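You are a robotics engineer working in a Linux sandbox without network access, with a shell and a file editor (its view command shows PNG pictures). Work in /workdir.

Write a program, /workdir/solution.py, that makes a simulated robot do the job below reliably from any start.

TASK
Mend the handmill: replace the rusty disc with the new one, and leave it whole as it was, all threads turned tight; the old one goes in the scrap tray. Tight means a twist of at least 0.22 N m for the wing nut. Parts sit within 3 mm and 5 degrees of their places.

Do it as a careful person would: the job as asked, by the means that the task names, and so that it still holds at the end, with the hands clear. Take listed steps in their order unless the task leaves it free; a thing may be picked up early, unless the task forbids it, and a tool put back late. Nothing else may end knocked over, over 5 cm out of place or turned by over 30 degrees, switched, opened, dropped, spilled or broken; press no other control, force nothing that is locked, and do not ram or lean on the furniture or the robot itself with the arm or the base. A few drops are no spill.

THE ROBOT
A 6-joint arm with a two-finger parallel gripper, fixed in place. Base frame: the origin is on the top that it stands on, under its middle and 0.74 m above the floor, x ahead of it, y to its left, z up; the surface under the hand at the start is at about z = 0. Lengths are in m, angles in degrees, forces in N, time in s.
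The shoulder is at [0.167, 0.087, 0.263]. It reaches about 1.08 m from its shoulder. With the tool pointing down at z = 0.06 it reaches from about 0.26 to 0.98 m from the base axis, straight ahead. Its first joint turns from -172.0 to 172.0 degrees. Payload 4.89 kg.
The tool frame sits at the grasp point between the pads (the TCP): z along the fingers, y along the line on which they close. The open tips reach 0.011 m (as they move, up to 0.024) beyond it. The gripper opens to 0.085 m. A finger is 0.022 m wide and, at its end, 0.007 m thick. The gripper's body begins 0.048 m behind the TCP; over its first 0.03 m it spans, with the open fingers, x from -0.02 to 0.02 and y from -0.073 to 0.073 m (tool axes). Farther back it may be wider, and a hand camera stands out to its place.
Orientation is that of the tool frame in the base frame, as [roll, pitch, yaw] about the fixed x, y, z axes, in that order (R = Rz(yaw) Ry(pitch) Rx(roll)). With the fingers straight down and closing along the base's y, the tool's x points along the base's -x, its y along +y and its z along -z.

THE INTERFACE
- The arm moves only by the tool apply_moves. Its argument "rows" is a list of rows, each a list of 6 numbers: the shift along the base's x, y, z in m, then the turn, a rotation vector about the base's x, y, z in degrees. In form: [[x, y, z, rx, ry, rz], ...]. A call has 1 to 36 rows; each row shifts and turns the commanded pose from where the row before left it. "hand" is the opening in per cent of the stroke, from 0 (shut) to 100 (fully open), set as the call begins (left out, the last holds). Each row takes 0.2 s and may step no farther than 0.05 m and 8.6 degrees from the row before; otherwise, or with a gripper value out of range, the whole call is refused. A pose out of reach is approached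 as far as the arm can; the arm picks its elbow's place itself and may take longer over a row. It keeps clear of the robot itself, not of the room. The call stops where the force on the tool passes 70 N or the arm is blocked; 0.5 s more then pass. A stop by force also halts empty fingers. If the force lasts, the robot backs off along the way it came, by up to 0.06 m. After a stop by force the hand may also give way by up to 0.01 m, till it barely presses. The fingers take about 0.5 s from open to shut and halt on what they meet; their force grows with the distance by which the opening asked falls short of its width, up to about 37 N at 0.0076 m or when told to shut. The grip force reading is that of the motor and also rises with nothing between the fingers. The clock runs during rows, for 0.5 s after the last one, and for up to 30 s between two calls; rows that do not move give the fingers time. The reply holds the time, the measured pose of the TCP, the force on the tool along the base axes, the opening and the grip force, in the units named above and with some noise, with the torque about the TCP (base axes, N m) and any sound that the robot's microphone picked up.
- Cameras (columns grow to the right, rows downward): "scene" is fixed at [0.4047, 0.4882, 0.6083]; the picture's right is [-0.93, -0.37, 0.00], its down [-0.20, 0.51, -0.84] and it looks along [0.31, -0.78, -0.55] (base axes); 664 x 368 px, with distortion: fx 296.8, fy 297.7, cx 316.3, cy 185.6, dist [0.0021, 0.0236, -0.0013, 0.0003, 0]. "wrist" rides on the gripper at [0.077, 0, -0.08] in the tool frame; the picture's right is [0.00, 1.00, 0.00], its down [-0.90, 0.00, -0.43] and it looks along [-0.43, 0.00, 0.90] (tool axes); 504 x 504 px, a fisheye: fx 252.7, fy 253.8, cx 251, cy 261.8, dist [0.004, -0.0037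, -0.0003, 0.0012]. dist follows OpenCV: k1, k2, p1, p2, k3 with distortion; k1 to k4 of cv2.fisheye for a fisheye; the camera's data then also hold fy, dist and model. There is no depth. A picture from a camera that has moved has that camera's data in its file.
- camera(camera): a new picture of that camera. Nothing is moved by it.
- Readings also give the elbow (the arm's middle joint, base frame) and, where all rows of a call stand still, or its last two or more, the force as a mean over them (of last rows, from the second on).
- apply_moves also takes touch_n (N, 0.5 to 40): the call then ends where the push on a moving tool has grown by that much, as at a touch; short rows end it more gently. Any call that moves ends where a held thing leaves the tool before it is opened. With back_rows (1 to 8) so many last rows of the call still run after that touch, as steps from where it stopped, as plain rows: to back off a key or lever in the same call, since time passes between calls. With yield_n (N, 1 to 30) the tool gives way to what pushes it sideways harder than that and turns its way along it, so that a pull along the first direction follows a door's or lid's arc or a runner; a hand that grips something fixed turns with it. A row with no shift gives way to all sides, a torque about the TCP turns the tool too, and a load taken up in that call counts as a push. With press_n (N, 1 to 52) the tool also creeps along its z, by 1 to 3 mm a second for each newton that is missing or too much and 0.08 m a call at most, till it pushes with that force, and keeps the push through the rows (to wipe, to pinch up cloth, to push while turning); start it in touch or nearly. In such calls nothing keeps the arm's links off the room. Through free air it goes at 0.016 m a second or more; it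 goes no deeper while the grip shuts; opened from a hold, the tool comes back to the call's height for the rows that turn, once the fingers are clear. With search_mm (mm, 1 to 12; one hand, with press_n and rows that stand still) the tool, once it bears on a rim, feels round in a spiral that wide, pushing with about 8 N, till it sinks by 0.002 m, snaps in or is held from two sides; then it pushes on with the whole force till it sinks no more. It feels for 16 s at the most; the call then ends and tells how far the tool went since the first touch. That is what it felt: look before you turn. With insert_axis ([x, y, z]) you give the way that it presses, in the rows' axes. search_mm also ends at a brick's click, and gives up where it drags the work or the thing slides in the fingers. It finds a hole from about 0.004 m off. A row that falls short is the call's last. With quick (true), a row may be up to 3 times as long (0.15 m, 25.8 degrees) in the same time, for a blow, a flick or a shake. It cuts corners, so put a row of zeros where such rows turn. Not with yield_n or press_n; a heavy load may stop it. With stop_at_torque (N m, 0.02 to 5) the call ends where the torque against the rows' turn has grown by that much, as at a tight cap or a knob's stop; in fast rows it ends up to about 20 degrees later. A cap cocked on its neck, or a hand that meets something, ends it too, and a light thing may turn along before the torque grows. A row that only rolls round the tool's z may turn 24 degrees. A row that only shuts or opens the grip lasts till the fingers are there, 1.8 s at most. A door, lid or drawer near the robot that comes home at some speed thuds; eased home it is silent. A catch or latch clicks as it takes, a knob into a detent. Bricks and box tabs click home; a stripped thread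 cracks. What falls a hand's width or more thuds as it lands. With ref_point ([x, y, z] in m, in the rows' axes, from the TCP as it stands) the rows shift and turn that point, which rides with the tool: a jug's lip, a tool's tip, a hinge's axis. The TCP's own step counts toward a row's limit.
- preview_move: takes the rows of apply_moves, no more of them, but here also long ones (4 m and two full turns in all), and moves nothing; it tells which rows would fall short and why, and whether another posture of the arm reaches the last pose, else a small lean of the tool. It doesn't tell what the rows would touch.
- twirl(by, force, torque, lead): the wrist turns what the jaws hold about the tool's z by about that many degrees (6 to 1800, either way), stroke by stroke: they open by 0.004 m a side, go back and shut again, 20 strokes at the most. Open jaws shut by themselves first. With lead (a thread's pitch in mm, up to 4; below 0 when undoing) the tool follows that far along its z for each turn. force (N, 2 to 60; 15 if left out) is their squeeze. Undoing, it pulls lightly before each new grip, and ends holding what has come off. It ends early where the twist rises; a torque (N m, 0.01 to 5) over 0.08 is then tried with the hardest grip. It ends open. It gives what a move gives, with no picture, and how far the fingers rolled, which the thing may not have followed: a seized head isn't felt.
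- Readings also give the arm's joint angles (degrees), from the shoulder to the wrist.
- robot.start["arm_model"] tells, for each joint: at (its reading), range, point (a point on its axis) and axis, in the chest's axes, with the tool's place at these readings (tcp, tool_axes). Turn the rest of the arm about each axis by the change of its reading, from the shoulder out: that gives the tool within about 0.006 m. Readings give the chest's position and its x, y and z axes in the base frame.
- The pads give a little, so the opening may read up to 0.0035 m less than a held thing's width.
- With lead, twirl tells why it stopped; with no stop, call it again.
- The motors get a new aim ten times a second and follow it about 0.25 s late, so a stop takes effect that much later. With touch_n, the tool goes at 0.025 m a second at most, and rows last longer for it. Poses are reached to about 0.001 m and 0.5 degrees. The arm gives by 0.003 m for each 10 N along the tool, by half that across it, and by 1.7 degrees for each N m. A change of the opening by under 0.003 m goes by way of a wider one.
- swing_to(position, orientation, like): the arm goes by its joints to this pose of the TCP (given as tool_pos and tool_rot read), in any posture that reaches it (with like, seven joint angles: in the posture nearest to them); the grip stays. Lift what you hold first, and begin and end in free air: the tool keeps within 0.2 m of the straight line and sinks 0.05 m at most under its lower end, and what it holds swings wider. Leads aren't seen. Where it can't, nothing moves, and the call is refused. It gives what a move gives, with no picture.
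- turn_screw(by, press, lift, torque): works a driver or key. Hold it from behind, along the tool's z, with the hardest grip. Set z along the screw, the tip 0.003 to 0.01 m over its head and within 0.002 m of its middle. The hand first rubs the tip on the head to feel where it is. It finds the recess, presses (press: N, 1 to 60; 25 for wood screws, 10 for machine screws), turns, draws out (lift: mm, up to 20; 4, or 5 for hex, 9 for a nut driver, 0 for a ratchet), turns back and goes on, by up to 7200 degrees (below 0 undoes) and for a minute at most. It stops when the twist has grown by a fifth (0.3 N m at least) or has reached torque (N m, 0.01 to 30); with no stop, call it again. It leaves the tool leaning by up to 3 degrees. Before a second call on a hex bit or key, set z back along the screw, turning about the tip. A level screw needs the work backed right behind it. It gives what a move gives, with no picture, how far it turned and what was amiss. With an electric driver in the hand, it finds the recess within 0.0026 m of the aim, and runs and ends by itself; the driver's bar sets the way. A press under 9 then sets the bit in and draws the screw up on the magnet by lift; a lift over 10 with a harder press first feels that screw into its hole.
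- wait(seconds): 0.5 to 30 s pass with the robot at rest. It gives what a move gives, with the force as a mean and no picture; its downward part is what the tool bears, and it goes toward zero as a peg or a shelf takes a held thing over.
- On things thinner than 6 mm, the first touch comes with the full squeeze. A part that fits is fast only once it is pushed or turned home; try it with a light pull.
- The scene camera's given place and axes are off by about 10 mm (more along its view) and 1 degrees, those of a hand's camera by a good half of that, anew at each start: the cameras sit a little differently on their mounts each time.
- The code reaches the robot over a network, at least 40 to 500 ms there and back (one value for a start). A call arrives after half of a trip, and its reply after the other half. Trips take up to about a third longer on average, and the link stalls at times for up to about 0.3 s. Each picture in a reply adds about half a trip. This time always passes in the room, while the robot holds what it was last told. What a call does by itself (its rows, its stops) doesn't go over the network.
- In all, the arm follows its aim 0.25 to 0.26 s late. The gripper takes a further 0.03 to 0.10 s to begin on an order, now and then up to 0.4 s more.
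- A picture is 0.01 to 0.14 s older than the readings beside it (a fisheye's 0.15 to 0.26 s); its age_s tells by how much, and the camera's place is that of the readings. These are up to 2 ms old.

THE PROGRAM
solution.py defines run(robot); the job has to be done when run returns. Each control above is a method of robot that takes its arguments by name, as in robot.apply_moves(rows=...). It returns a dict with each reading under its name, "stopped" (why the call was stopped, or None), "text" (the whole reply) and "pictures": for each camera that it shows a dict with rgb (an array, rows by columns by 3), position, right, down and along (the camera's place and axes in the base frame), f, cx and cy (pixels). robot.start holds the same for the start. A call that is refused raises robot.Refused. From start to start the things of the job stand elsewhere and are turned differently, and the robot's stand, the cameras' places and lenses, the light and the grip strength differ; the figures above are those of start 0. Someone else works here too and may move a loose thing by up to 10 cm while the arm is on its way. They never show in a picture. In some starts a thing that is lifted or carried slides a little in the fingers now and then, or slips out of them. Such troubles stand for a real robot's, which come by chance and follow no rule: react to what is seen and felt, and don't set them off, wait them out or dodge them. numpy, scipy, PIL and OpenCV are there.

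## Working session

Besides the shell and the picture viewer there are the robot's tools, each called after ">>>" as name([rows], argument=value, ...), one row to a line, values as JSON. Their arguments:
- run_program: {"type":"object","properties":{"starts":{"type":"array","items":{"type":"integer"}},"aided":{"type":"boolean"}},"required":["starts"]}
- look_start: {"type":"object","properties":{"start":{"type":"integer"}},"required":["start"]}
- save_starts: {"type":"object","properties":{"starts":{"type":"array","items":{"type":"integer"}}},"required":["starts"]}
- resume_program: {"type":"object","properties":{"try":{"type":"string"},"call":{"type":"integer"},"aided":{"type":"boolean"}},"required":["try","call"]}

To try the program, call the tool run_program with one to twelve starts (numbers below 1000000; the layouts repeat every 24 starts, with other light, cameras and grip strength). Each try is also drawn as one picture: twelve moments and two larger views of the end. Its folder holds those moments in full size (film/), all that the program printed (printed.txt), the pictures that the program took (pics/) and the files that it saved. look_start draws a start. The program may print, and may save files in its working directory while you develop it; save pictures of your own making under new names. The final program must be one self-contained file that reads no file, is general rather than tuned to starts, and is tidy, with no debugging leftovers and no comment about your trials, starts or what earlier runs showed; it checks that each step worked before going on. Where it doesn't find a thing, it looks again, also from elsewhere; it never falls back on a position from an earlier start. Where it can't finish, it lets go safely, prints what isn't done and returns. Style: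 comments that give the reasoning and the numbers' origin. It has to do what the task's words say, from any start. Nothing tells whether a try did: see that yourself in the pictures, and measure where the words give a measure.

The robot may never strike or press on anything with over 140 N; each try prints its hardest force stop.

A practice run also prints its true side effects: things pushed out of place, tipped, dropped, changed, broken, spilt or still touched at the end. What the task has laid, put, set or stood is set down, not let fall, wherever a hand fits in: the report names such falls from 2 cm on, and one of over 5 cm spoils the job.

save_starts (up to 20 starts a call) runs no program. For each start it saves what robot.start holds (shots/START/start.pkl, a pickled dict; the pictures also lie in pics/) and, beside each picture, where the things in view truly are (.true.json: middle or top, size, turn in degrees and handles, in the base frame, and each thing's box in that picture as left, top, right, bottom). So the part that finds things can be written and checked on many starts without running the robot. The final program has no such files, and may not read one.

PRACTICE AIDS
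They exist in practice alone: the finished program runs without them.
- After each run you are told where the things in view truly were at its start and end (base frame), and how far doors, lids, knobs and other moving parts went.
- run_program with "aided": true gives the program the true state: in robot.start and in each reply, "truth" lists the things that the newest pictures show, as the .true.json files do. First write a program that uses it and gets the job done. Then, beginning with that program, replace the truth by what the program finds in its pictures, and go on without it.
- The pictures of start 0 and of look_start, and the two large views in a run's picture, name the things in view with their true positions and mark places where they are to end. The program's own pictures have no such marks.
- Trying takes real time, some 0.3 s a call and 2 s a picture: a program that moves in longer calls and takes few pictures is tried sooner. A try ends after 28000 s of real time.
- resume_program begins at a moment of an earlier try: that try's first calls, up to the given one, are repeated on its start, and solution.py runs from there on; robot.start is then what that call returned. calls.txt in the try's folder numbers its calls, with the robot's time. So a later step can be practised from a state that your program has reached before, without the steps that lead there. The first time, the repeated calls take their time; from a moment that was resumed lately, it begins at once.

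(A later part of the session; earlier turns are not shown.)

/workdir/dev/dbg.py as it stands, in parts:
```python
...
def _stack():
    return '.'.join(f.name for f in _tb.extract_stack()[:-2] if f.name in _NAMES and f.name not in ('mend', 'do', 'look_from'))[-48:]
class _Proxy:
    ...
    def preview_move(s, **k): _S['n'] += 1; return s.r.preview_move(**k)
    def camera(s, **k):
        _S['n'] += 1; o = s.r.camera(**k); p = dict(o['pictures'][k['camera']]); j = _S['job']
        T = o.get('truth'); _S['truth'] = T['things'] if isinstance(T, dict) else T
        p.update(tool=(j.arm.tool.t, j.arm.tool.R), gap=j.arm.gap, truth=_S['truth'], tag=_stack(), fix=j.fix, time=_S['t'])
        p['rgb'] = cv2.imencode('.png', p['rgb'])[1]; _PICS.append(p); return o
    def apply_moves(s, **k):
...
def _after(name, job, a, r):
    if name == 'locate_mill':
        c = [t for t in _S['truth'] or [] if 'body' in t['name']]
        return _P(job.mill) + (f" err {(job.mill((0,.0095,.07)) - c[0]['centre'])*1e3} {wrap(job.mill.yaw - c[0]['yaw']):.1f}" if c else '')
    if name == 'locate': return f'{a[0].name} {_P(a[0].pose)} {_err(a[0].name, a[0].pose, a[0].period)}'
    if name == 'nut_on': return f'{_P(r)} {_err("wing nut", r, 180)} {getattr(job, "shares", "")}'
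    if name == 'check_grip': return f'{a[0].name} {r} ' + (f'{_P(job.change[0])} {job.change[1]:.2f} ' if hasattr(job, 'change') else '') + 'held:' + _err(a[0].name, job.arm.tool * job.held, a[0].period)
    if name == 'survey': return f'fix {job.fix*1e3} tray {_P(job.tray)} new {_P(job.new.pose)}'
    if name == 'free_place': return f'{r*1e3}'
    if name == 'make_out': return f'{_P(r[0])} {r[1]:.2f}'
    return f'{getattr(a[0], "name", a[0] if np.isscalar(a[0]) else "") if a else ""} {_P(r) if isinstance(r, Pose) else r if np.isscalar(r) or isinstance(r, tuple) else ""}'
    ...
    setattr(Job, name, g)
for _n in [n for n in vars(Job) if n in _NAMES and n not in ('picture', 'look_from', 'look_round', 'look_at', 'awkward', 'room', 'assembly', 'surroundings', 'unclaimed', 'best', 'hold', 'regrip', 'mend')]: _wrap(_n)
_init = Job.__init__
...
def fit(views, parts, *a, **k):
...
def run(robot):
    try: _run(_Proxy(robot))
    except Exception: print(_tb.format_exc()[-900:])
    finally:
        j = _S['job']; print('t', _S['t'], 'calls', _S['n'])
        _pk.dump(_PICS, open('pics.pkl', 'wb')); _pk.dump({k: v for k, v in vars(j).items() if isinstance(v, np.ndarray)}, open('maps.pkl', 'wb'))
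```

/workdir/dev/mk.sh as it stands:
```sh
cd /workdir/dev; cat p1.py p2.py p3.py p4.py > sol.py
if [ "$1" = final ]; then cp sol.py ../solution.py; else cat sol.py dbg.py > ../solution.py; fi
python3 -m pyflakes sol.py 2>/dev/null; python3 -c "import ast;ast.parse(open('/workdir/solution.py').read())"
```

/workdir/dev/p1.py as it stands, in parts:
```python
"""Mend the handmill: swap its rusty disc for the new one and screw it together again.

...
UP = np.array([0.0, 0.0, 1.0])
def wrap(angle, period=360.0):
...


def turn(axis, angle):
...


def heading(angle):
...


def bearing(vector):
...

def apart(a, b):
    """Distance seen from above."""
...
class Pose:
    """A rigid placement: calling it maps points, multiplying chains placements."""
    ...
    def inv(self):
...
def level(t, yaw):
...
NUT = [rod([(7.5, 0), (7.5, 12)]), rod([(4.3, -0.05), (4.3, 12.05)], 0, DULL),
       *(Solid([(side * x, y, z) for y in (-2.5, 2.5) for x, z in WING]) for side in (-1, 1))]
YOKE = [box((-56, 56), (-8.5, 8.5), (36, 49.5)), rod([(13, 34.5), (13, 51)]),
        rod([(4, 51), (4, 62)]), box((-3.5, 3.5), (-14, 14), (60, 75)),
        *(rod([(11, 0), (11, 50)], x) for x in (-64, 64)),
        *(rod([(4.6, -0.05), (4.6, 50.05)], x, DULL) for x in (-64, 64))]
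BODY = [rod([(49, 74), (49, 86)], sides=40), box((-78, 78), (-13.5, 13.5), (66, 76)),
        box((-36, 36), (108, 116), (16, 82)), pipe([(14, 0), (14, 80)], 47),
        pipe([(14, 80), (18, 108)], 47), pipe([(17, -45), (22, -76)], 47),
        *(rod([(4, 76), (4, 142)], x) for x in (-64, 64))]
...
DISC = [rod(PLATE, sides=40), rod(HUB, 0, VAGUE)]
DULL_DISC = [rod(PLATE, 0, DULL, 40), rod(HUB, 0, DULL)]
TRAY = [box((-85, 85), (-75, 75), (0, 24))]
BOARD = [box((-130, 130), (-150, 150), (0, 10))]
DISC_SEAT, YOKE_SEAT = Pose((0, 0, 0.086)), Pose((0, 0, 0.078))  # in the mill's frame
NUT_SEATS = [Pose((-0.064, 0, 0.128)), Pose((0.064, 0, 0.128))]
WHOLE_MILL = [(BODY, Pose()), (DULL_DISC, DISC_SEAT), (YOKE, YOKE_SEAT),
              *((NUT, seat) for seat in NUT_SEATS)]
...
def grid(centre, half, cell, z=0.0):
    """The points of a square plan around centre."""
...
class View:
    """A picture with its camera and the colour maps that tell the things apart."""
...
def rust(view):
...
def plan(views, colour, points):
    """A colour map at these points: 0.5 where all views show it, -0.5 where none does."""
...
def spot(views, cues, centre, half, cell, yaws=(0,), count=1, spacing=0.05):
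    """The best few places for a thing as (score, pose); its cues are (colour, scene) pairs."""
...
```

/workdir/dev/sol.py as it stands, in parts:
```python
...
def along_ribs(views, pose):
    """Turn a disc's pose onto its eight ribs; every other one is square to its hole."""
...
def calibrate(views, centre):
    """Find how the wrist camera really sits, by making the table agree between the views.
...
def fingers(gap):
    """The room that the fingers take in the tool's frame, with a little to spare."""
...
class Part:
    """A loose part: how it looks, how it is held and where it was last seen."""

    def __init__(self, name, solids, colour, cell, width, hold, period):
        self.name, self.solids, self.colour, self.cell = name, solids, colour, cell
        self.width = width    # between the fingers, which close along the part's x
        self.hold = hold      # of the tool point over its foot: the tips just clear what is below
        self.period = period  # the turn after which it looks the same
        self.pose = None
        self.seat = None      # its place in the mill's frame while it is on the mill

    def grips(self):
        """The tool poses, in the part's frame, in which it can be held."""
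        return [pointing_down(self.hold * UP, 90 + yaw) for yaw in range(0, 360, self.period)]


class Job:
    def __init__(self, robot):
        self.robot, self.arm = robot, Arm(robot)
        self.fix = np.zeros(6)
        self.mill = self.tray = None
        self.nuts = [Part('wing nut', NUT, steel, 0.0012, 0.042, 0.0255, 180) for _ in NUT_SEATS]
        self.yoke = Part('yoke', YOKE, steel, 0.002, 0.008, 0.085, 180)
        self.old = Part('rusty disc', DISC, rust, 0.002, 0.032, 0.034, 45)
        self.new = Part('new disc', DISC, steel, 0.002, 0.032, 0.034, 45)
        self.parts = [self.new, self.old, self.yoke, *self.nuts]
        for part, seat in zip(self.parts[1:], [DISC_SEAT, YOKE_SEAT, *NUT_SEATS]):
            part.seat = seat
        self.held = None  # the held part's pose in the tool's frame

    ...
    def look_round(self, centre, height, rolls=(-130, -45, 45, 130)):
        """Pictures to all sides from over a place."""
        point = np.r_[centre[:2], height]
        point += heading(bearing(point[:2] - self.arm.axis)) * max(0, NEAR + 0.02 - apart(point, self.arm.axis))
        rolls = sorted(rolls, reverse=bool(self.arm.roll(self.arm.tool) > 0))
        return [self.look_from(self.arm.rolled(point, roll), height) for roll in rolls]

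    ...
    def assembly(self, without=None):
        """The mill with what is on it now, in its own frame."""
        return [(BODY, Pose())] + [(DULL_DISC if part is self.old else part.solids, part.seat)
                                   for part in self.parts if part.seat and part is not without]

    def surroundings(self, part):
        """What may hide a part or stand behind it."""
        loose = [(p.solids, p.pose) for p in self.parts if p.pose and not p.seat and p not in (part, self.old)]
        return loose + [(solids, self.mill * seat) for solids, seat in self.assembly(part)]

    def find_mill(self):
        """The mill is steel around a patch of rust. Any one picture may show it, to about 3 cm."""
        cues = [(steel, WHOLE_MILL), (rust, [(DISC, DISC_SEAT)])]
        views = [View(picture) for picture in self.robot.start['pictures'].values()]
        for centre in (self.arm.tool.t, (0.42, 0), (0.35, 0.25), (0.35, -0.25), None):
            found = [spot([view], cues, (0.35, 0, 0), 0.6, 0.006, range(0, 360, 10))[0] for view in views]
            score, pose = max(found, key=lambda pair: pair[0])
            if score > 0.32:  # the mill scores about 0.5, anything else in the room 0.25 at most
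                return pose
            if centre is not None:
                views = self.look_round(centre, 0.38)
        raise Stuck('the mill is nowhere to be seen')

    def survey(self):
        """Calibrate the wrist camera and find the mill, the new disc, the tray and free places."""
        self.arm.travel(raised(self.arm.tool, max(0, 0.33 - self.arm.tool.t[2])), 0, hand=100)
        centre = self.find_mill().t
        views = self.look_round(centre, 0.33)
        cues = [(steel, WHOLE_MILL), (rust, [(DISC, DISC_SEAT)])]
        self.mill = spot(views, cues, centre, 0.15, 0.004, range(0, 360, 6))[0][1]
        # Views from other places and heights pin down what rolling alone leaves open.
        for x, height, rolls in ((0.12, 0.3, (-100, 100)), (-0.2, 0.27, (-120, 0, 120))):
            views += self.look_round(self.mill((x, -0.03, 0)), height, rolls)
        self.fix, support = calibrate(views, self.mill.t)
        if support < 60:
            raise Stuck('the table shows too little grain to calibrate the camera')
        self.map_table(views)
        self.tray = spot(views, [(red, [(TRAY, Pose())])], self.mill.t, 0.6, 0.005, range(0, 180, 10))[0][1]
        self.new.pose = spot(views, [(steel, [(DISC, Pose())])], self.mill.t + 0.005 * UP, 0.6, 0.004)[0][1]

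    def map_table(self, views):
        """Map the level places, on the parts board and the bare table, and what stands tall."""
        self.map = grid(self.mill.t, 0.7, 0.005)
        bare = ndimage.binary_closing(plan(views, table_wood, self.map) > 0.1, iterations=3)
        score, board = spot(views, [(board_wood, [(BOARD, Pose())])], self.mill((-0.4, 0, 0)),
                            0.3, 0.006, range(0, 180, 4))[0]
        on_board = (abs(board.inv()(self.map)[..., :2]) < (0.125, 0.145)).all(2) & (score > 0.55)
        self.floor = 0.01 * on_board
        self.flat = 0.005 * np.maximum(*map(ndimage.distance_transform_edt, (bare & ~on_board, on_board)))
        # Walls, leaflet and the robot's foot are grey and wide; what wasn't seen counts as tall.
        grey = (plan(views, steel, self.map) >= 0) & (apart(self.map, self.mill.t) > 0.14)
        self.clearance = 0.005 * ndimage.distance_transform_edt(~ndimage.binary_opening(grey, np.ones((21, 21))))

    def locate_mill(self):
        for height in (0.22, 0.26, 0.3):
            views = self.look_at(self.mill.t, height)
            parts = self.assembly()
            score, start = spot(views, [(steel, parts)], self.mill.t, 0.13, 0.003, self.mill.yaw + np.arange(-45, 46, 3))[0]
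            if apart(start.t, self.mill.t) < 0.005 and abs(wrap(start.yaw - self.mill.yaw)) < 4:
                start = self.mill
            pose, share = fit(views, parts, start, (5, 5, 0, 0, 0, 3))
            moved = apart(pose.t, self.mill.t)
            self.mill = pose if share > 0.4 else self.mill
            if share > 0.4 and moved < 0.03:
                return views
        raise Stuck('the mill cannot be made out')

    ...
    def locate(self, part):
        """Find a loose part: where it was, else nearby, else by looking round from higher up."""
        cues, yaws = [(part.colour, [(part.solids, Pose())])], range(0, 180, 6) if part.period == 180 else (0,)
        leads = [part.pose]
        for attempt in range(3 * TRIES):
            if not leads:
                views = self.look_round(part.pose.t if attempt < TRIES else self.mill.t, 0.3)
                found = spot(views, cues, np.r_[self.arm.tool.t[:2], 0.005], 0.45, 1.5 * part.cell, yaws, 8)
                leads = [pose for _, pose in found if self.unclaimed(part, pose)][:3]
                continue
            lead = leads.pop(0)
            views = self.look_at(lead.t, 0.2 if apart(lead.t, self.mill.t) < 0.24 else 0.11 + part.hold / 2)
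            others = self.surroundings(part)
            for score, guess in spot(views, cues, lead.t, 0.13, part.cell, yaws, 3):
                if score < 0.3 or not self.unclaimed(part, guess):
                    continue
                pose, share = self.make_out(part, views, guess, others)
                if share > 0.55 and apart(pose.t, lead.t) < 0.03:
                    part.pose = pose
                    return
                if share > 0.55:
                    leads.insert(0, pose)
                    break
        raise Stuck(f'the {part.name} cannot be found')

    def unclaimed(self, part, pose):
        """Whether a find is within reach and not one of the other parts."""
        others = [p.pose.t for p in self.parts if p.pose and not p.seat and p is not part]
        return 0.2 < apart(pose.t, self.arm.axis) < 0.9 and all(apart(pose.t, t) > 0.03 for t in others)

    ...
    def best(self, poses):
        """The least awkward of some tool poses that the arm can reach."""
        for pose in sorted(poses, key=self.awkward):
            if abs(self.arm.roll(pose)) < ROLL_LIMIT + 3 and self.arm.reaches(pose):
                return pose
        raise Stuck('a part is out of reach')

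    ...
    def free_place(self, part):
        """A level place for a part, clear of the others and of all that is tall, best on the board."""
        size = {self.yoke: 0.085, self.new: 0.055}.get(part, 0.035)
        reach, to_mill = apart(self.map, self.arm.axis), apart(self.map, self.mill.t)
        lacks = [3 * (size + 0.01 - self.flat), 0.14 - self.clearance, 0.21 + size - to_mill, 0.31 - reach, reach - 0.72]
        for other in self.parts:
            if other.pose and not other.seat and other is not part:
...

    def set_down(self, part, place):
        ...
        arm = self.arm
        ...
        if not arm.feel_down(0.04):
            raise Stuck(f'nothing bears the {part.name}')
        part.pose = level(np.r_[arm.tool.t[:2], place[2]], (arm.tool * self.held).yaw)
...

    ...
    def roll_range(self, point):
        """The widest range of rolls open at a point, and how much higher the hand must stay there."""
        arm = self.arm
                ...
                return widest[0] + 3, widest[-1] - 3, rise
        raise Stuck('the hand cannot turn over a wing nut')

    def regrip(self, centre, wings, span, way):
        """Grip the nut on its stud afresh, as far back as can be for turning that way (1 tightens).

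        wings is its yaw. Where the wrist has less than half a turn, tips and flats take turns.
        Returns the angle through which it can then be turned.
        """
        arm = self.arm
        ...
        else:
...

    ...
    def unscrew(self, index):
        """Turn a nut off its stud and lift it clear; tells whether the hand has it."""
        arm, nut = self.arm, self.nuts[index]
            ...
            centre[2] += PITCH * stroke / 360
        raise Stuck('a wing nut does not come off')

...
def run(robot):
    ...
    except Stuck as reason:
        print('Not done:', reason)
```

```bash
cd /workdir/runs; grep 'unscrew n\|unscrew.shift' 013_start6/log.txt | awk '{$1="";$2="";$3="";$4="";print}' | sed 's/T\[.*\]//; s/  */ /g' | cut -c1-80 | paste - - | head -24; grep -c 'unscrew n' 013_start1/log.txt 013_start10/log.txt;  grep -v '^  #' 013_start10/log.txt | grep -v '^    fit' | cut -c1-150 | grep 'err\|unscrew'
```

```text
 dz2.5 rz180 -> [337.4 218.9 155. ] j-125.6 F[ 0.8 0.3 -5.8] g42.2/27	 dz2.5 rz180 -> [337.3 219.1 156.7] j-125.9 F[ 0.6 -3.4 -5. ] g42.0/26
 dz2.5 rz180 -> [337.1 219.4 158. ] j-125.7 F[-6.2 0.8 -1.2] g41.8/26	 dz2.0 rz0 -> [337. 219.4 158. ] j-125.7 F[-2.6 1. -8.3] g41.8/26
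 dz2.5 rz180 -> [337.7 218.8 159.2] j-126.2 F[ 1.8 -3. -4.8] g42.2/26	 dz2.5 rz180 -> [337.3 218.9 158.4] j-125.8 F[ 1.4 0.8 -6.3] g42.3/26
 dz2.5 rz180 -> [337.4 218.8 158.9] j-125.9 F[ 0.8 -0.1 -2.6] g41.6/26	 dz2.5 rz180 -> [337.7 218.8 158.4] j-126.5 F[ 2.4 4.2 -5.9] g41.8/26
 dz2.5 rz180 -> [337.2 219. 160.2] j-125.6 F[ 0.8 0.5 -6. ] g41.7/26	 dz2.5 rz180 -> [337.6 218.9 161.5] j-126.3 F[ 4.9 -3. -5.7] g41.8/26
 dz2.5 rz180 -> [336.9 219.2 161.7] j-126.8 F[-5.9 4.4 -1.9] g42.1/27	 dz2.5 rz180 -> [337.1 219.4 162.3] j-126.2 F[-3. 0.5 -1.6] g41.9/26
 dz2.5 rz180 -> [337.9 218.6 161.2] j-126.5 F[ 8.6 -0.8 -7.8] g42.1/26	 dz2.5 rz180 -> [337.8 219.1 165.3] j-126.6 F[-0.1 0.2 -0.2] g41.9/26
 dz2.0 rz0 -> [336.9 219.4 167.4] j-126.5 F[-0.1 0. 0.1] g41.9/26	 dz25.0 rz0 -> [337.5 219.3 192.2] j-126.6 F[ 0.7 0.6 -0.1] g41.9/26
 dz2.5 rz180 -> [260.6 116.5 154.4] j-148.3 F[ 1.3 -4.4 -5.6] g41.9/26	 dz2.5 rz180 -> [260.3 116.7 156.8] j-148.0 F[-3. 0.8 -1.8] g42.0/27
 dz2.5 rz180 -> [259.7 116.9 157. ] j-148.8 F[-7.1 0.3 -0.4] g41.7/26	 dz2.0 rz0 -> [259.8 116.9 157. ] j-148.8 F[-4.5 0.5 -6.9] g41.7/26
 dz2.5 rz180 -> [260.2 116.7 161. ] j-148.6 F[-3.2 -0.1 -2.2] g41.8/26	 dz2.5 rz180 -> [260.9 116. 157.3] j-148.5 F[ 5.6 -4.5 -6.2] g41.5/26
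 dz2.5 rz180 -> [260.1 116.6 158.9] j-149.4 F[-2.8 -0.4 -1.7] g41.6/26	 dz2.5 rz180 -> [260.9 115.9 159.5] j-148.8 F[ 6.3 -4.5 -1.8] g41.5/27
 dz2.5 rz180 -> [259.5 116.8 159.6] j-149.6 F[-0.2 4.9 -5.1] g41.3/26	 dz2.5 rz180 -> [259.8 116.5 160.5] j-148.9 F[ 1.5 0.1 -6.2] g41.7/26
 dz2.5 rz180 -> [259.9 116.5 162.5] j-148.9 F[ 1.4 -0.1 -6.2] g42.0/26	 dz2.5 rz180 -> [260.4 116.3 161.7] j-149.2 F[ 1.9 0.3 -6.3] g41.7/26
 dz2.5 rz180 -> [259.3 116.8 163.3] j-149.3 F[ 1.7 0.4 -5.6] g41.6/26	 dz2.5 rz180 -> [260.1 116.5 165.4] j-149.3 F[-0.8 0.2 -0.1] g41.8/26
 dz2.0 rz0 -> [260.3 116.6 167.1] j-149.3 F[-0.1 -0.2 -0.1] g41.8/26	 dz25.0 rz0 -> [260.5 116.3 191.5] j-149.4 F[ 0.5 -0.2 -1.1] g41.8/27
013_start1/log.txt:26
013_start10/log.txt:26
46s locate_mill: <367.1 -283.7 0.0 y-158.3 t0.0> err [-0.4 -0.5  0. ] -0.3
50s nut_on: <426.9 -260.0 128.5 y21.3 t0.0> err [0.9 0.  0.5] yaw -0.7 truetilt 0 [0.8, 0.79, 0.27, 0.23, 0.09, 0.09, 0.11, 0.13, 0.81]
170s unscrew: 0 True
170s check_grip: wing nut True <-0.2 -1.1 -1.9 y0.1 t1.4> 0.68 held:err [ 0.1 -0.3  2. ] yaw -1.6 truetilt 0
183s locate_mill: <366.6 -283.2 0.0 y-158.4 t0.0> err [-0.9 -0.  -0. ] -0.4
187s nut_on: <306.9 -306.7 127.9 y-157.5 t0.0> err [-0.1 -0.7 -0.1] yaw 0.5 truetilt 0 [0.68, 0.17, 0.14, 0.14, 0.2, 0.2, 0.2, 0.21, 0.58]
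311s unscrew: 1 True
311s check_grip: wing nut True <-0.1 -1.0 -1.7 y0.0 t1.0> 0.69 held:err [-0.2 -0.   2. ] yaw -1.1 truetilt 0
326s locate_mill: <366.3 -282.9 0.0 y-158.5 t0.0> err [-0.2  0.3  0. ] 0.5
342s check_grip: yoke True <-0.1 -0.9 -0.3 y-0.1 t0.3> 0.63 held:err [-0.1 -0.4  0.5] yaw 0.5 truetilt 0
356s locate_mill: <366.7 -282.8 0.0 y-158.4 t0.0> err [0.2 0.4 0. ] 0.6
```

```bash
cd /workdir/dev; cat > p3.py <<'E'


# ---------------------------------------------------------------- the arm

class Stuck(Exception):
    """The job cannot go on."""


class Slipped(Exception):
    """The held part has left the fingers."""


STILL = [0.0] * 6
DOWN = np.diag([1.0, -1.0, -1.0])
STROKE = 0.085         # of the gripper
WRIST_OFFSET = 0.1333  # the wrist runs this far beside the plane of the first joint
ROLL_LIMIT = 170       # the last joint ends at 175
CRUISE = 0.25          # at this height the camera swings clear over the leaflet


def pointing_down(point, yaw):
    """The tool with its fingers straight down and its camera on the side of yaw."""
    return Pose(point, turn('z', yaw) @ DOWN)


def raised(pose, dz):
    return Pose(pose.t + dz * UP, pose.R)


def at_least(pose, z):
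    return raised(pose, max(0, z - pose.t[2]))


def row(a, b):
    return np.r_[b.t - a.t, Rot.from_matrix(b.R @ a.R.T).as_rotvec(degrees=True)]


def roll_rows(angle, step=23):
    """Rows that roll the downward tool clockwise, which is the way to tighten."""
    count = int(abs(angle) / step) + 1
    return [[0, 0, 0, 0, 0, -angle / count]] * count


def opening(gap):
    return float(np.clip(100 * gap / STROKE, 0, 100))


class Arm:
    """Moves are planned from the commanded pose, aim: each call lands some 0.5 mm off it, at random."""

    def __init__(self, robot):
        self.robot = robot
        self.axis = np.array(robot.start['arm_model']['point'][0][:2])
        self.width = None  # of what the fingers hold
        self.wary = 0.0    # added room for the elbow, once it has met something
        self.read(robot.start)
        self.aim = self.tool

    def read(self, reply):
        self.tool = Pose(reply['tool_pos'], turn('xyz', reply['tool_rot']))
        self.gap = reply['finger_gap']
        self.force = np.array(reply.get('mean force', reply['force']))
        self.twist = reply['wrist_torque'][2]

    def outward(self, point):
        return heading(bearing(point[:2] - self.axis))

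    def swing(self, point):
        """The first joint's angle with the tool straight over a point."""
        beside = np.arcsin(min(1, WRIST_OFFSET / apart(point, self.axis)))
        return bearing(self.outward(point)) - np.degrees(beside)

    def roll(self, pose):
        """The last joint's angle at a pose of the tool."""
        return wrap(self.swing(pose.t) + 180 - pose.yaw)

    def rolled(self, point, roll):
        return pointing_down(point, self.swing(point) + 180 - roll)

    def wide(self, pose):
        """The pose pushed outward till the upper arm leans back by 15 degrees at most.

        The elbow then sweeps no wider than the robot's own foot, so walls behind are safe.
        """
        least = np.interp(pose.t[2], (0.14, 0.2, 0.25, 0.33, 0.4), (0.3, 0.335, 0.365, 0.39, 0.405))
        push = max(0, least + self.wary - apart(pose.t, self.axis))
        return Pose(pose.t + push * self.outward(pose.t), pose.R)

    def path(self, poses, step=0.04, angle=8.0):
        """Rows through the poses that go round the base and never wind the wrist past its end."""
        rows, here = [], self.aim
        for a, b in zip([here, *poses], poses):
            spin = self.swing(b.t) - self.swing(a.t) - self.roll(b) + self.roll(a)
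            ends = np.array([[apart(p.t, self.axis), bearing(self.outward(p.t)), p.t[2], yaw,
                              *Rot.from_matrix(pointing_down(p.t, p.yaw).R.T @ p.R).as_rotvec(degrees=True)]
                             for p, yaw in ((a, a.yaw), (b, a.yaw + spin))])
            change = ends[1] - ends[0]
            length = np.linalg.norm(change[:3] * [1, np.radians(ends[:, 0].max()), 1])
            count = int(np.ceil(max(length / step, (abs(spin) + np.linalg.norm(change[4:])) / angle) - 1e-6))
            for r, side, z, yaw, *lean in np.linspace(*ends, count + 1)[1:]:
                there = pointing_down(np.r_[self.axis, z] + r * heading(side), yaw)
                there = there * Pose(R=Rot.from_rotvec(lean, degrees=True).as_matrix())
                rows.append(row(here, there))
                here = there
        return rows

    def route(self, goal, clear):
        """Waypoints up, across and down; clear gives the tool's safe height over a point."""
        ends = [self.aim, goal]
        if apart(self.aim.t, goal.t) < 0.15 and abs(self.roll(goal) - self.roll(self.aim)) < 50:
            height = max(clear(p.t) for p in ends)
            return [at_least(p, height) for p in ends] + [goal]
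        low, high = [at_least(p, clear(p.t)) for p in ends], [self.wide(at_least(p, CRUISE)) for p in ends]
        return [low[0], *high, low[1], goal]

    def reaches(self, goal):
        """Whether the arm can come down on a pose."""
        way = [self.wide(at_least(p, CRUISE)) for p in (self.aim, goal)] + [raised(goal, 0.04), goal]
        rows = np.array(self.path(way, 0.3, 60))
        return 'would fall short' not in self.robot.preview_move(rows=rows.tolist())

    def do(self, rows, **options):
        """Run rows. Returns why they were stopped, if they were."""
        for first in range(0, len(rows), 36):
            batch = np.array(rows[first:first + 36], float)
            reply = self.robot.apply_moves(rows=batch.tolist(), **options)
            self.read(reply)
            for step in batch:
                self.aim = Pose(self.aim.t + step[:3], Rot.from_rotvec(step[3:], degrees=True).as_matrix() @ self.aim.R)
            miss = abs(row(self.aim, self.tool))
            if reply['stopped'] or 'press_n' in options or miss[:3].max() > 0.008 or miss[3:].max() > 3:
                self.aim = self.tool
            if self.width and self.gap < self.width - 0.004:
                self.width = None
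                raise Slipped
            if reply['stopped']:
                return reply['stopped']
        return None

    def travel(self, goal, clear, **options):
        for _ in range(3):
            stopped = self.do(self.path(self.route(goal, clear)) + [STILL], **options)
            if not stopped and np.linalg.norm(self.tool.t - goal.t) < 0.008:
                self.aim = Pose(0.75 * self.aim.t + 0.25 * self.tool.t, self.aim.R)  # errors don't pile up
                return
            if stopped and 'held thing' not in stopped:  # never push on: ease off and leave more room
                self.wary += 0.03
                if self.wary > 0.07 or self.shift(0.03 * self.outward(self.tool.t) + 0.01 * UP, 0.01, touch_n=15):
                    break
        raise Stuck('the arm cannot get to where it has to go')

    def shift(self, vector, step=0.02, still=0, **options):
        count = int(np.linalg.norm(vector) / step) + 1
        return self.do([[*(np.array(vector) / count), 0, 0, 0]] * count + [STILL] * still, **options)

    def feel_down(self, distance, force=3, step=0.004):
        """Go down till the tool touches; tells whether it did."""
        start = self.aim
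        touched = bool(self.shift(-distance * UP, step, touch_n=force))
        if touched:
            self.aim = raised(start, self.tool.t[2] - start.t[2])
        return touched

    def weigh(self):
        self.do([STILL] * 3)
        return self.force

    def open(self, gap, rows=()):
        self.width = None
        self.do([STILL] * (3 if len(rows) else 1) + list(rows), hand=opening(gap))

    def grip(self, width):
        """Close on something of a known width, with the full squeeze; tells whether it is there."""
        self.do([STILL] * 3, hand=opening(width - 0.012))
        if self.gap > width + 0.003:  # the fingers may be slow to start
            self.do([STILL] * 2)
        self.width = width if abs(self.gap - width) < 0.003 else None
        return bool(self.width)
E
cat > p4.py <<'E'


# ---------------------------------------------------------------- the job

TRIES = 6
PITCH = 0.00125   # M8
TIGHT = 0.36      # N m: the 0.22 asked for, with room for the noise of the reading
NUT_FREE = 0.136  # height of a nut's foot where its thread begins
MILL_CUES = [(steel, WHOLE_MILL), (rust, [(DISC, DISC_SEAT)])]


class Part:
    """A loose part: how it looks, how it is held and where it was last seen."""

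    def __init__(self, name, solids, colour, cell, width, hold, period):
        self.name, self.solids, self.colour, self.cell = name, solids, colour, cell
        self.width = width    # between the fingers, which close along the part's x
        self.hold = hold      # of the tool point over its foot: the tips just clear what is below
        self.period = period  # the turn after which it looks the same
        self.seat = None      # its pose in the mill's frame, while it is on the mill
        self.pose = None      # its pose in the room otherwise
        self.leads = []       # more places to look, after it has slipped

    def grips(self):
        """The tool poses, in the part's frame, in which it can be held; leaning ones reach nearer."""
        return [pointing_down((self.hold + 0.0025 * (lean != 0)) * UP, 90 + yaw)
                * Pose((0, 0, 0.015)) * Pose(R=turn('y', lean)) * Pose((0, 0, -0.015))
                for yaw in range(0, 360, self.period) for lean in (0, -15, 15)]


class Job:
    def __init__(self, robot):
        self.robot, self.arm = robot, Arm(robot)
        self.fix = np.zeros(6)
        self.mill = self.tray = None
        self.nuts = [Part('wing nut', NUT, steel, 0.0012, 0.042, 0.0255, 180) for _ in NUT_SEATS]
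        self.yoke = Part('yoke', YOKE, steel, 0.002, 0.008, 0.085, 180)
        self.old = Part('rusty disc', DISC, rust, 0.002, 0.032, 0.034, 45)
        self.new = Part('new disc', DISC, steel, 0.002, 0.032, 0.034, 45)
        self.parts = [self.new, self.old, self.yoke, *self.nuts]
        for part, seat in zip(self.parts[1:], [DISC_SEAT, YOKE_SEAT, *NUT_SEATS]):
            part.seat = seat
        self.held = Pose()  # the held part's pose in the tool's frame

    # ---- getting about

    def clear(self, point):
        """The tool's safe height: over the mill's 0.152, else over the parked yoke's 0.088."""
        hang = max(0.025, self.held.t[2] if self.arm.width else 0)
        return hang + (0.1 if self.mill and apart(point, self.mill.t) > 0.28 else 0.17)

    def go(self, pose, **options):
        self.arm.travel(pose, self.clear, **options)

    def awkward(self, pose):
        """A cost for a tool pose: too near something tall or the wrist's end, leaning, far to roll."""
        hand = pose([(0.11, 0, -0.08), (0, -0.075, -0.06), (0, 0.075, -0.06), (-0.05, 0, -0.08)])
        cells = (hand[:, 1::-1] - self.map[0, 0, 1::-1]) / 0.005
        room = ndimage.map_coordinates(self.clearance, cells.T, order=1)
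        cost = np.maximum(0.05 - room, 0)[hand[:, 2] < 0.29].sum()
        cost += np.maximum(0.13 - apart(hand, self.mill.t), 0)[hand[:, 2] < 0.17].sum()
        cost += max(0.19 - apart(hand[0], self.arm.axis), 0) + 0.005 * (180 - pose.tilt)
        roll = self.arm.roll(pose)
        return cost + (abs(roll) > ROLL_LIMIT) + 2e-5 * abs(roll - self.arm.roll(self.arm.aim))

    def best(self, poses, extra=lambda pose: 0):
        """The least awkward of some tool poses that the arm can reach."""
        for pose in sorted(poses, key=lambda pose: self.awkward(pose) + extra(pose)):
            if abs(self.arm.roll(pose)) < ROLL_LIMIT + 3 and self.arm.reaches(pose):
                return pose
        raise Stuck('a place is out of reach')

    # ---- looking

    def picture(self):
        view = View(self.robot.camera(camera='wrist')['pictures']['wrist'], self.fix)
        view.hand = [(fingers(self.arm.gap), self.arm.tool)]
        return view

    def look_from(self, pose):
        self.go(pose)
        return self.picture()

    def look_round(self, centre, height, rolls=(-130, -45, 45, 130)):
        """Pictures to all sides from over a place."""
        point = self.arm.wide(Pose(np.r_[centre[:2], height])).t
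        rolls = sorted(rolls, reverse=bool(self.arm.roll(self.arm.aim) > 0))
        return [self.look_from(self.arm.rolled(point, roll)) for roll in rolls]

    def look_at(self, target, height, sides=(-0.04, 0.04)):
        """Pictures from either side of a target, with the camera as nearly over it as may be."""
        def cost(pose):
            return self.awkward(pose) + max(abs(pose.inv()(target)[0] - 0.065) - 0.025, 0)

        above = [self.arm.rolled(np.r_[target[:2], height], roll) for roll in range(-150, 151, 30)]
        options = [[self.arm.wide(pose * Pose((-0.06, side, 0))) for side in sides] for pose in above]
        poses = min(options, key=lambda poses: max(map(cost, poses)))
        return [self.look_from(pose) for pose in sorted(poses, key=lambda pose: apart(pose.t, self.arm.aim.t))]

    def assembly(self, without=None):
        """The mill with what is on it now, in its own frame."""
        return [(BODY, Pose())] + [(DULL_DISC if part is self.old else part.solids, part.seat)
                                   for part in self.parts if part.seat and part is not without]

    def lying_about(self, but):
        return [part for part in self.parts if part.pose and not part.seat and part is not but]

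    def surroundings(self, part):
        """What may hide a part or stand behind it."""
        loose = [(other.solids, other.pose) for other in self.lying_about(part) if other is not self.old]
        return loose + [(solids, self.mill * seat) for solids, seat in self.assembly(part)]

    def find_mill(self):
        """The mill is steel around a patch of rust. Any one picture may show it, to about 3 cm."""
        views = [View(picture) for picture in self.robot.start['pictures'].values()]
        for centre in (self.arm.tool.t, (0.42, 0), (0.35, 0.25), (0.35, -0.25), None):
            found = [spot([view], MILL_CUES, (0.35, 0, 0), 0.6, 0.006, range(0, 360, 10))[0] for view in views]
            score, pose = max(found, key=lambda pair: pair[0])
            if score > 0.32:  # the mill scores about 0.5, anything else in the room about 0.2
                return pose
            if centre is not None:
                views = self.look_round(centre, 0.36)
        raise Stuck('the mill is nowhere to be seen')

    def survey(self):
        """Calibrate the wrist camera and find the mill, the new disc, the tray and free places."""
        self.arm.open(STROKE)
        centre = self.find_mill().t
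        views = self.look_round(centre, 0.33)
        self.mill = spot(views, MILL_CUES, centre, 0.15, 0.004, range(0, 360, 6))[0][1]
        # Views from other places and heights pin down what rolling alone leaves open.
        for x, height, rolls in ((0.12, 0.3, (-100, 100)), (-0.2, 0.27, (-120, 0, 120))):
            views += self.look_round(self.mill((x, -0.03, 0)), height, rolls)
        self.fix, support = calibrate(views, self.mill.t)
        if support < 60:
            raise Stuck('the table shows too little grain to calibrate the camera')
        self.map_table(views)
        self.tray = spot(views, [(red, [(TRAY, Pose())])], self.mill.t, 0.6, 0.005, range(0, 180, 10))[0][1]
        self.new.pose = spot(views, [(steel, [(DISC, Pose())])], self.mill.t + 0.005 * UP, 0.6, 0.004)[0][1]

    def map_table(self, views):
        """Map the level places, on the parts board and the bare table, and what stands tall."""
        self.map = grid(self.mill.t, 0.7, 0.005)
        bare = ndimage.binary_closing(plan(views, table_wood, self.map) > 0.1, iterations=3)
        score, board = spot(views, [(board_wood, [(BOARD, Pose())])], self.mill((-0.4, 0, 0)),
                            0.3, 0.006, range(0, 180, 4))[0]
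        on_board = (abs(board.inv()(self.map)[..., :2]) < (0.125, 0.145)).all(2) & (score > 0.55)
        self.floor = 0.01 * on_board
        self.flat = 0.005 * np.maximum(*map(ndimage.distance_transform_edt, (bare & ~on_board, on_board)))
        # Walls, leaflet and the robot's foot are grey and wide; what wasn't seen counts as tall.
        grey = (plan(views, steel, self.map) >= 0) & (apart(self.map, self.mill.t) > 0.14)
        self.clearance = 0.005 * ndimage.distance_transform_edt(~ndimage.binary_opening(grey, np.ones((21, 21))))

    def locate_mill(self):
        """The mill stands loose, so it is measured again before each piece of work on it."""
        for height in (0.22, 0.26, 0.3):
            views, parts = self.look_at(self.mill.t + 0.1 * UP, height), self.assembly()
            pose, share = fit(views, parts, self.mill, (5, 5, 0, 0, 0, 3))
            if share < 0.5:
                guess = spot(views, [(steel, parts)], self.mill.t, 0.13, 0.003, self.mill.yaw + np.arange(-45, 46, 3))[0][1]
                pose, share = max((pose, share), fit(views, parts, guess, (5, 5, 0, 0, 0, 3)), key=lambda pair: pair[1])
            if share > 0.4:
                moved, self.mill = apart(pose.t, self.mill.t), pose
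                if moved < 0.03:
                    return views
        raise Stuck('the mill cannot be made out')

    def locate_tray(self):
        for height in (CRUISE, 0.3, 0.36):
            views = self.look_at(self.tray.t, height, (0,)) if height < 0.36 else self.look_round(self.mill.t, height)
            score, pose = spot(views, [(red, [(TRAY, Pose())])], self.tray.t, 0.2, 0.003, range(0, 180, 5))[0]
            if score > 0.5:
                moved, self.tray = apart(pose.t, self.tray.t), pose
                if moved < 0.04:
                    return
        raise Stuck('the scrap tray cannot be found')

    def make_out(self, part, views, guess):
        """Refine a guess at a part. Rust shows no sharp outline, so it is matched by area."""
        if part is self.old:
            found = [spot(views, [(rust, [(DISC, Pose())])], guess.t + dz * UP, 0.012, 0.001)[0]
                     for dz in (-0.005, 0, 0.005, 0.01, 0.015)]
            return max(found, key=lambda pair: pair[0])[::-1]
        lean = 8 if part is self.new else 2
        pose, share = fit(views, [(part.solids, Pose())], guess, (4, 4, 6, lean, lean, 6), self.surroundings(part))
        if pose.tilt < 5:  # within the error of the fit, so it stands flat
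            pose, share = fit(views, [(part.solids, Pose())], level(pose.t, pose.yaw), (2, 2, 3, 0, 0, 3),
                              self.surroundings(part), reaches=(3, 2))
        return (along_ribs(views, pose) if part is self.new else pose), share

    def locate(self, part):
        """Find a loose part: where it was, else nearby, else by looking round from higher up."""
        cues, yaws = [(part.colour, [(part.solids, Pose())])], range(0, 180, 6) if part.period == 180 else (0,)
        leads, part.leads = part.leads + [part.pose], []
        centres = [part.pose.t, self.mill.t]
        for _ in range(2 * TRIES):
            if not leads and centres:
                views = self.look_round(centres.pop(0), 0.3)
                found = spot(views, cues, np.r_[self.arm.tool.t[:2], 0.005], 0.45, 1.5 * part.cell, yaws, 8)
                leads = [pose for score, pose in found if score > 0.3 and self.unclaimed(part, pose)][:3]
            if not leads:
                continue
            lead = leads.pop(0)
            views = self.look_at(lead.t, self.clear(lead.t) + part.hold / 4)
            found = spot(views, cues, lead.t, 0.13, part.cell, yaws, 3)
            for guess in [lead] * bool(lead.t[2] > 0.05) + [pose for score, pose in found if score > 0.3]:
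                pose, share = self.make_out(part, views, guess)
                if share > 0.55 and self.unclaimed(part, pose):
                    if apart(pose.t, lead.t) < 0.03:
                        part.pose = pose
                        return
                    leads.insert(0, pose)  # it has moved: look again from over it
                    break
        raise Stuck(f'the {part.name} cannot be found')

    def unclaimed(self, part, pose):
        """Whether a find is within reach and not one of the other parts."""
        others = [other.pose.t for other in self.lying_about(part)]
        return 0.2 < apart(pose.t, self.arm.axis) < 0.9 and all(apart(pose.t, t) > 0.03 for t in others)

    # ---- picking up and setting down

    def take(self, part, pose):
        """Grip a part at pose and lift it clear; tells whether the fingers have it."""
        arm = self.arm
        goal = self.best([pose * grip for grip in part.grips()])
        self.go(raised(goal, 0.03), hand=opening(part.width + 0.018))
        if arm.feel_down(0.03, 5, 0.005) or not arm.grip(part.width):
            arm.open(part.width + 0.018)
            arm.shift(0.04 * UP)
            return False
        self.held = arm.tool.inv() * pose
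        self.held = Pose(self.held.t * (1, 0, 1), goal.R.T @ pose.R)  # the fingers centre and square it
        part.seat, part.pose = None, pose
        arm.shift((0.072 if part is self.yoke else 0.03) * UP, 0.008)
        return True

    def sits_well(self, part):
        """See how the part sits in the fingers; tells whether that is still as it was gripped."""
        if part is self.old:
            return True
        view, tool = self.picture(), self.arm.tool
        tries = [fit([view], [(part.solids, Pose())], raised(tool * self.held, -drop), (2, 0.5, 4, 0.5, 4, 0.3),
                     self.surroundings(part), tool.R, (8, 4, 2)) for drop in (0, 0.005, 0.01)]
        pose, share = max(tries, key=lambda pair: pair[1])
        change = (tool * self.held).inv() * pose
        self.change = change, share
        if share < 0.5 or (np.linalg.norm(change.t) < 0.0035 and change.tilt < 5):
            return True
        self.held = tool.inv() * pose
        return False

    def free_place(self, part):
        """A level place for a part, clear of the others and of all that is tall, best on the board."""
        size = {self.yoke: 0.085, self.new: 0.055}.get(part, 0.035)
        reach, to_mill = apart(self.map, self.arm.axis), apart(self.map, self.mill.t)
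        lacks = [3 * (size + 0.01 - self.flat), 0.14 - self.clearance, 0.21 + size - to_mill,
                 3 * (0.33 - reach), reach - 0.72, size + 0.13 - apart(self.map, self.tray.t)]
        for other in self.lying_about(part):
            lacks.append(size + {self.yoke: 0.15, self.new: 0.1}.get(other, 0.08) - apart(self.map, other.pose.t))
        cost = np.maximum(lacks, 0).sum(0) + 0.02 * to_mill - 0.3 * self.floor
        y, x = np.unravel_index(cost.argmin(), cost.shape)
        return self.map[y, x] + self.floor[y, x] * UP

    def set_down(self, part, goal, floor):
        """Lower the held part from over the tool pose goal till it rests, then let go."""
        arm = self.arm
        self.go(raised(goal, 0.022))
        if not arm.feel_down(0.045):
            raise Stuck(f'nothing bears the {part.name}')
        rest = arm.tool * self.held
        part.pose = level(np.r_[rest.t[:2], floor], rest.yaw)
        arm.open(part.width + 0.016)
        arm.shift(0.045 * UP)

    def park(self, part):
        self.sits_well(part)
        place = self.free_place(part)
        goal = self.best([level(place, yaw) * self.held.inv() for yaw in range(0, 360, 20)])
        self.set_down(part, goal, place[2])
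        return True

    def scrap(self, part):
        """Lay the rusty disc in the tray, off centre or leaning if the middle is out of reach."""
        self.locate_tray()
        out = self.arm.outward(self.tray.t)
        leans = [Rot.from_rotvec(angle * np.cross(UP, out), degrees=True).as_matrix() for angle in (0, 8)]
        places = [Pose(self.tray.t + 0.004 * UP + off * out, R) for R in leans for off in (0, 0.016)]
        goal = self.best([place * level((0, 0, 0), yaw) * self.held.inv() for place in places for yaw in range(0, 360, 45)],
                         lambda pose: apart(pose.t, self.tray.t))
        self.set_down(part, goal, 0.004)
        self.locate(part)
        return bool((abs(self.tray.inv()(part.pose.t)) < (0.04, 0.03, 0.012)).all())

    def move(self, part, put):
        """Fetch a part from wherever it is and put it; if it slips or doesn't take, begin again."""
        for _ in range(TRIES):
            try:
                if self.fetch(part) and put(part):
                    return
            except Slipped:
                self.lose(part)
        raise Stuck(f'the {part.name} would not go where it should')

    def fetch(self, part):
        if not part.seat:
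            self.locate(part)
            return self.take(part, part.pose)
        self.locate_mill()
        return self.unscrew(part) if part in self.nuts else self.take(part, self.mill * part.seat)

    def lose(self, part):
        """A slip is noticed late, so the part lies somewhere between its last place and the hand."""
        self.arm.open(part.width + 0.018)
        below = self.arm.tool * self.held
        part.leads = [part.pose, level(np.r_[(part.pose.t + below.t)[:2] / 2, 0.005], below.yaw)]
        part.seat, part.pose = None, level(np.r_[below.t[:2], 0.005], below.yaw)

    # ---- the wing nuts

    def roll_range(self, point):
        """The widest range of rolls open at a point, and how much higher the hand must stay there."""
        arm = self.arm
        if apart(point, arm.axis) > 0.28:  # farther out the camera cannot meet the shoulder
            return -ROLL_LIMIT, ROLL_LIMIT, 0
        for rise in np.arange(0, 0.013, 0.002):
            if not any(arm.reaches(arm.rolled(point + (rise - 0.001) * UP, roll)) for roll in (-120, 120)):
                continue
            rolls = np.arange(-ROLL_LIMIT, ROLL_LIMIT + 1, 10)
            labels, count = ndimage.label([arm.reaches(arm.rolled(point + rise * UP, roll)) for roll in rolls])
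            span = max((rolls[labels == k + 1] for k in range(count)), key=len, default=[0])
            if np.ptp(span) >= 110:
                return int(span[0]) + 3, int(span[-1]) - 3, rise
        raise Stuck('the hand cannot turn over a wing nut')

    def regrip(self, foot, wings, span, way):
        """Grip the nut on its stud afresh, as far back as can be for turning that way (1 tightens).

        wings is its yaw. Where the wrist has less than half a turn, tips and flats take turns.
        Returns the angle through which it can then be turned.
        """
        arm, nut = self.arm, self.nuts[0]
        period = 180 if span[1] - span[0] >= 190 else 90
        back, end = span[:2][::way]
        on_tips = arm.roll(pointing_down(foot, wings + 90))
        roll = back + way * ((way * (on_tips - back) + 2) % period - 2)
        tips = abs(wrap(roll - on_tips, 180)) < 45
        goal = arm.rolled(foot + (nut.hold if tips else 0.038) * UP, roll)  # the flats begin over the hub
        goal = at_least(goal, NUT_SEATS[0].t[2] + nut.hold + span[2])
        if apart(arm.tool.t, foot) < 0.005:
            arm.open(0.056, [[*(goal.t - arm.aim.t), 0, 0, 0]] + roll_rows(roll - arm.roll(arm.aim)))
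        else:
            self.go(raised(goal, 0.03), hand=opening(0.058))
            if arm.feel_down(0.03, 5, 0.005):
                return 0
        return min(period, way * (end - roll)) if arm.grip(nut.width if tips else 0.005) else 0

    def nut_on(self, nut):
        """The nut on its stud as the camera sees it, or None."""
        stud = self.mill(nut.seat.t)
        views, others = self.look_at(stud, 0.225), self.surroundings(nut)
        tries = [fit(views, [(NUT, Pose())], level(stud, self.mill.yaw + yaw), (1.5, 1.5, 3, 0, 0, 12), others,
                     reaches=(6, 3, 2)) for yaw in range(0, 180, 15)]
        pose, share = max(tries, key=lambda pair: pair[1])
        self.shares = [round(s, 2) for _, s in tries]
        return pose if share > 0.45 else None

    def unscrew(self, nut):
        """Turn a nut off its stud and lift it clear; tells whether the hand has it."""
        arm = self.arm
        pose = self.nut_on(nut)
        if pose is None:
            return False
        foot, wings = self.mill(nut.seat.t), pose.yaw
        span = self.roll_range(np.r_[foot[:2], NUT_SEATS[0].t[2] + nut.hold])
        empty, turned = arm.weigh(), 0
        while turned < 3600:
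            stroke = self.regrip(foot, wings, span, -1)
            if not stroke:
                arm.open(0.058)
                arm.shift(0.04 * UP)
                return False
            grip, before = arm.aim.t[2] - foot[2], arm.tool.yaw
            # As long as the thread holds, a pull of a few mm loads the arm by some 5 N.
            arm.do(roll_rows(-stroke) + [[0, 0, 0.0025, 0, 0, 0]] + [STILL] * 3)
            wings, turned = wings + wrap(arm.tool.yaw - before), turned + stroke
            foot[:2] += 0.4 * (arm.tool.t + 0.00015 * (arm.force - empty) - foot)[:2]
            foot[2] = min(foot[2] + PITCH * stroke / 360, NUT_FREE)
            nut.seat = self.mill.inv() * level(foot, wings)
            if arm.force[2] - empty[2] > -1.5:
                arm.shift(0.0025 * UP, still=3)
                if arm.force[2] - empty[2] > -1.5:
                    self.held = pointing_down(grip * UP, 90 * round(wrap(arm.tool.yaw - wings) / 90)).inv()
                    nut.seat, nut.pose = None, level(foot, wings)
                    arm.shift(0.02 * UP, 0.005)
                    return True
        raise Stuck('a wing nut does not come off')

    def screw_on(self, nut):
        arm, seat = self.arm, NUT_SEATS[self.nuts.index(nut)]
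        foot = np.r_[self.mill(seat.t)[:2], NUT_FREE]
        span = self.roll_range(np.r_[foot[:2], seat.t[2] + nut.hold])
        goal = arm.rolled(foot + nut.hold * UP, span[0])
        goal = Pose(goal.t + foot - (goal * self.held).t, goal.R)
        self.go(raised(goal, 0.022))
        if not self.sits_well(nut) or self.held.tilt < 176:
            return not self.park(nut)
        empty = arm.weigh()
        arm.feel_down(0.028, 3, 0.003)
        if arm.tool.t[2] > goal.t[2] + 0.003:
            arm.do([STILL] * 3, press_n=8, search_mm=3)
        arm.do(roll_rows(span[1] - span[0], 15), press_n=5, stop_at_torque=0.15)
        arm.weigh()
        arm.shift(0.004 * UP, still=3)
        nut.seat = seat
        wings, turned = arm.tool.yaw + 90, span[1] - span[0]
        foot[2] -= PITCH * turned / 360
        while turned < 3600:
            stroke = self.regrip(foot, wings, span, 1)
            before = arm.tool.yaw
            stopped = arm.do(roll_rows(stroke, 23 if turned < 1600 else 6) + [STILL] * 2, stop_at_torque=0.12)
            wings, turned = wings + wrap(arm.tool.yaw - before), turned + max(stroke, 30)
            foot[:2] += 0.4 * (arm.tool.t + 0.00015 * (arm.force - empty) - foot)[:2]
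            foot[2] = max(foot[2] - PITCH * stroke / 360, seat.t[2])
            if stopped:
                for _ in range(20):
                    arm.do(roll_rows(1.9, 2) + [STILL])
                    if abs(arm.twist) > TIGHT:
                        break
                break
        nut.seat = level(seat.t, arm.tool.yaw + 90 - self.mill.yaw)
        arm.open(0.056)
        arm.shift(0.04 * UP)
        return True

    # ---- yoke and disc

    def fit_part(self, part):
        arm = self.arm
        seat, depth = (YOKE_SEAT, 0.066) if part is self.yoke else (DISC_SEAT, 0.018)
        goals = [self.mill * seat * level((0, 0, 0), yaw) * self.held.inv() for yaw in range(0, 360, part.period)]
        goal = self.best(goals)
        self.go(raised(goal, depth + 0.014))
        if not self.sits_well(part):
            return not self.park(part)
        for attempt in range(3):
            arm.weigh()
            arm.feel_down(arm.aim.t[2] - goal.t[2] + 0.006, 4, 0.003)
            arm.weigh()
            if arm.tool.t[2] < goal.t[2] + 0.004:
                break
            if part is self.new and attempt == 0:
                arm.shift(0.006 * UP)
                goal = min([g for g in goals if abs(abs(arm.roll(g) - arm.roll(goal)) - 45) < 5], key=self.awkward)
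                arm.do(arm.path([raised(goal, depth + 0.005)]))
                continue
            arm.do([STILL] * 3, press_n=8, search_mm=3)
            arm.feel_down(depth, 4, 0.003)
            break
        part.seat = seat
        arm.open(part.width + 0.016)
        arm.shift(0.04 * UP)
        return True

    def mend(self):
        self.survey()
        for part in (*self.nuts, self.yoke):
            self.move(part, self.park)
        self.move(self.old, self.scrap)
        for part, put in zip((self.new, self.yoke, *self.nuts), (self.fit_part,) * 2 + (self.screw_on,) * 2):
            self.locate_mill()
            self.move(part, put)
        self.locate_mill()


def run(robot):
    job = Job(robot)
    try:
        job.mend()
    except Stuck as reason:
        print('Not done:', reason)
E
sed -i "s/name == 'check_grip'/name == 'sits_well'/; s/'unclaimed', 'best', 'hold', 'regrip', 'mend'/'unclaimed', 'best', 'clear', 'go', 'lying_about', 'fetch', 'regrip', 'mend', 'set_down'/; s/('mend', 'do', 'look_from')/('mend', 'do', 'look_from', 'go', 'move', 'fetch', 'shift')/; s/_tb.format_exc()\[-900:\]/_tb.format_exc()[-400:]/" dbg.py; sh mk.sh
```

```text
(no output)
```

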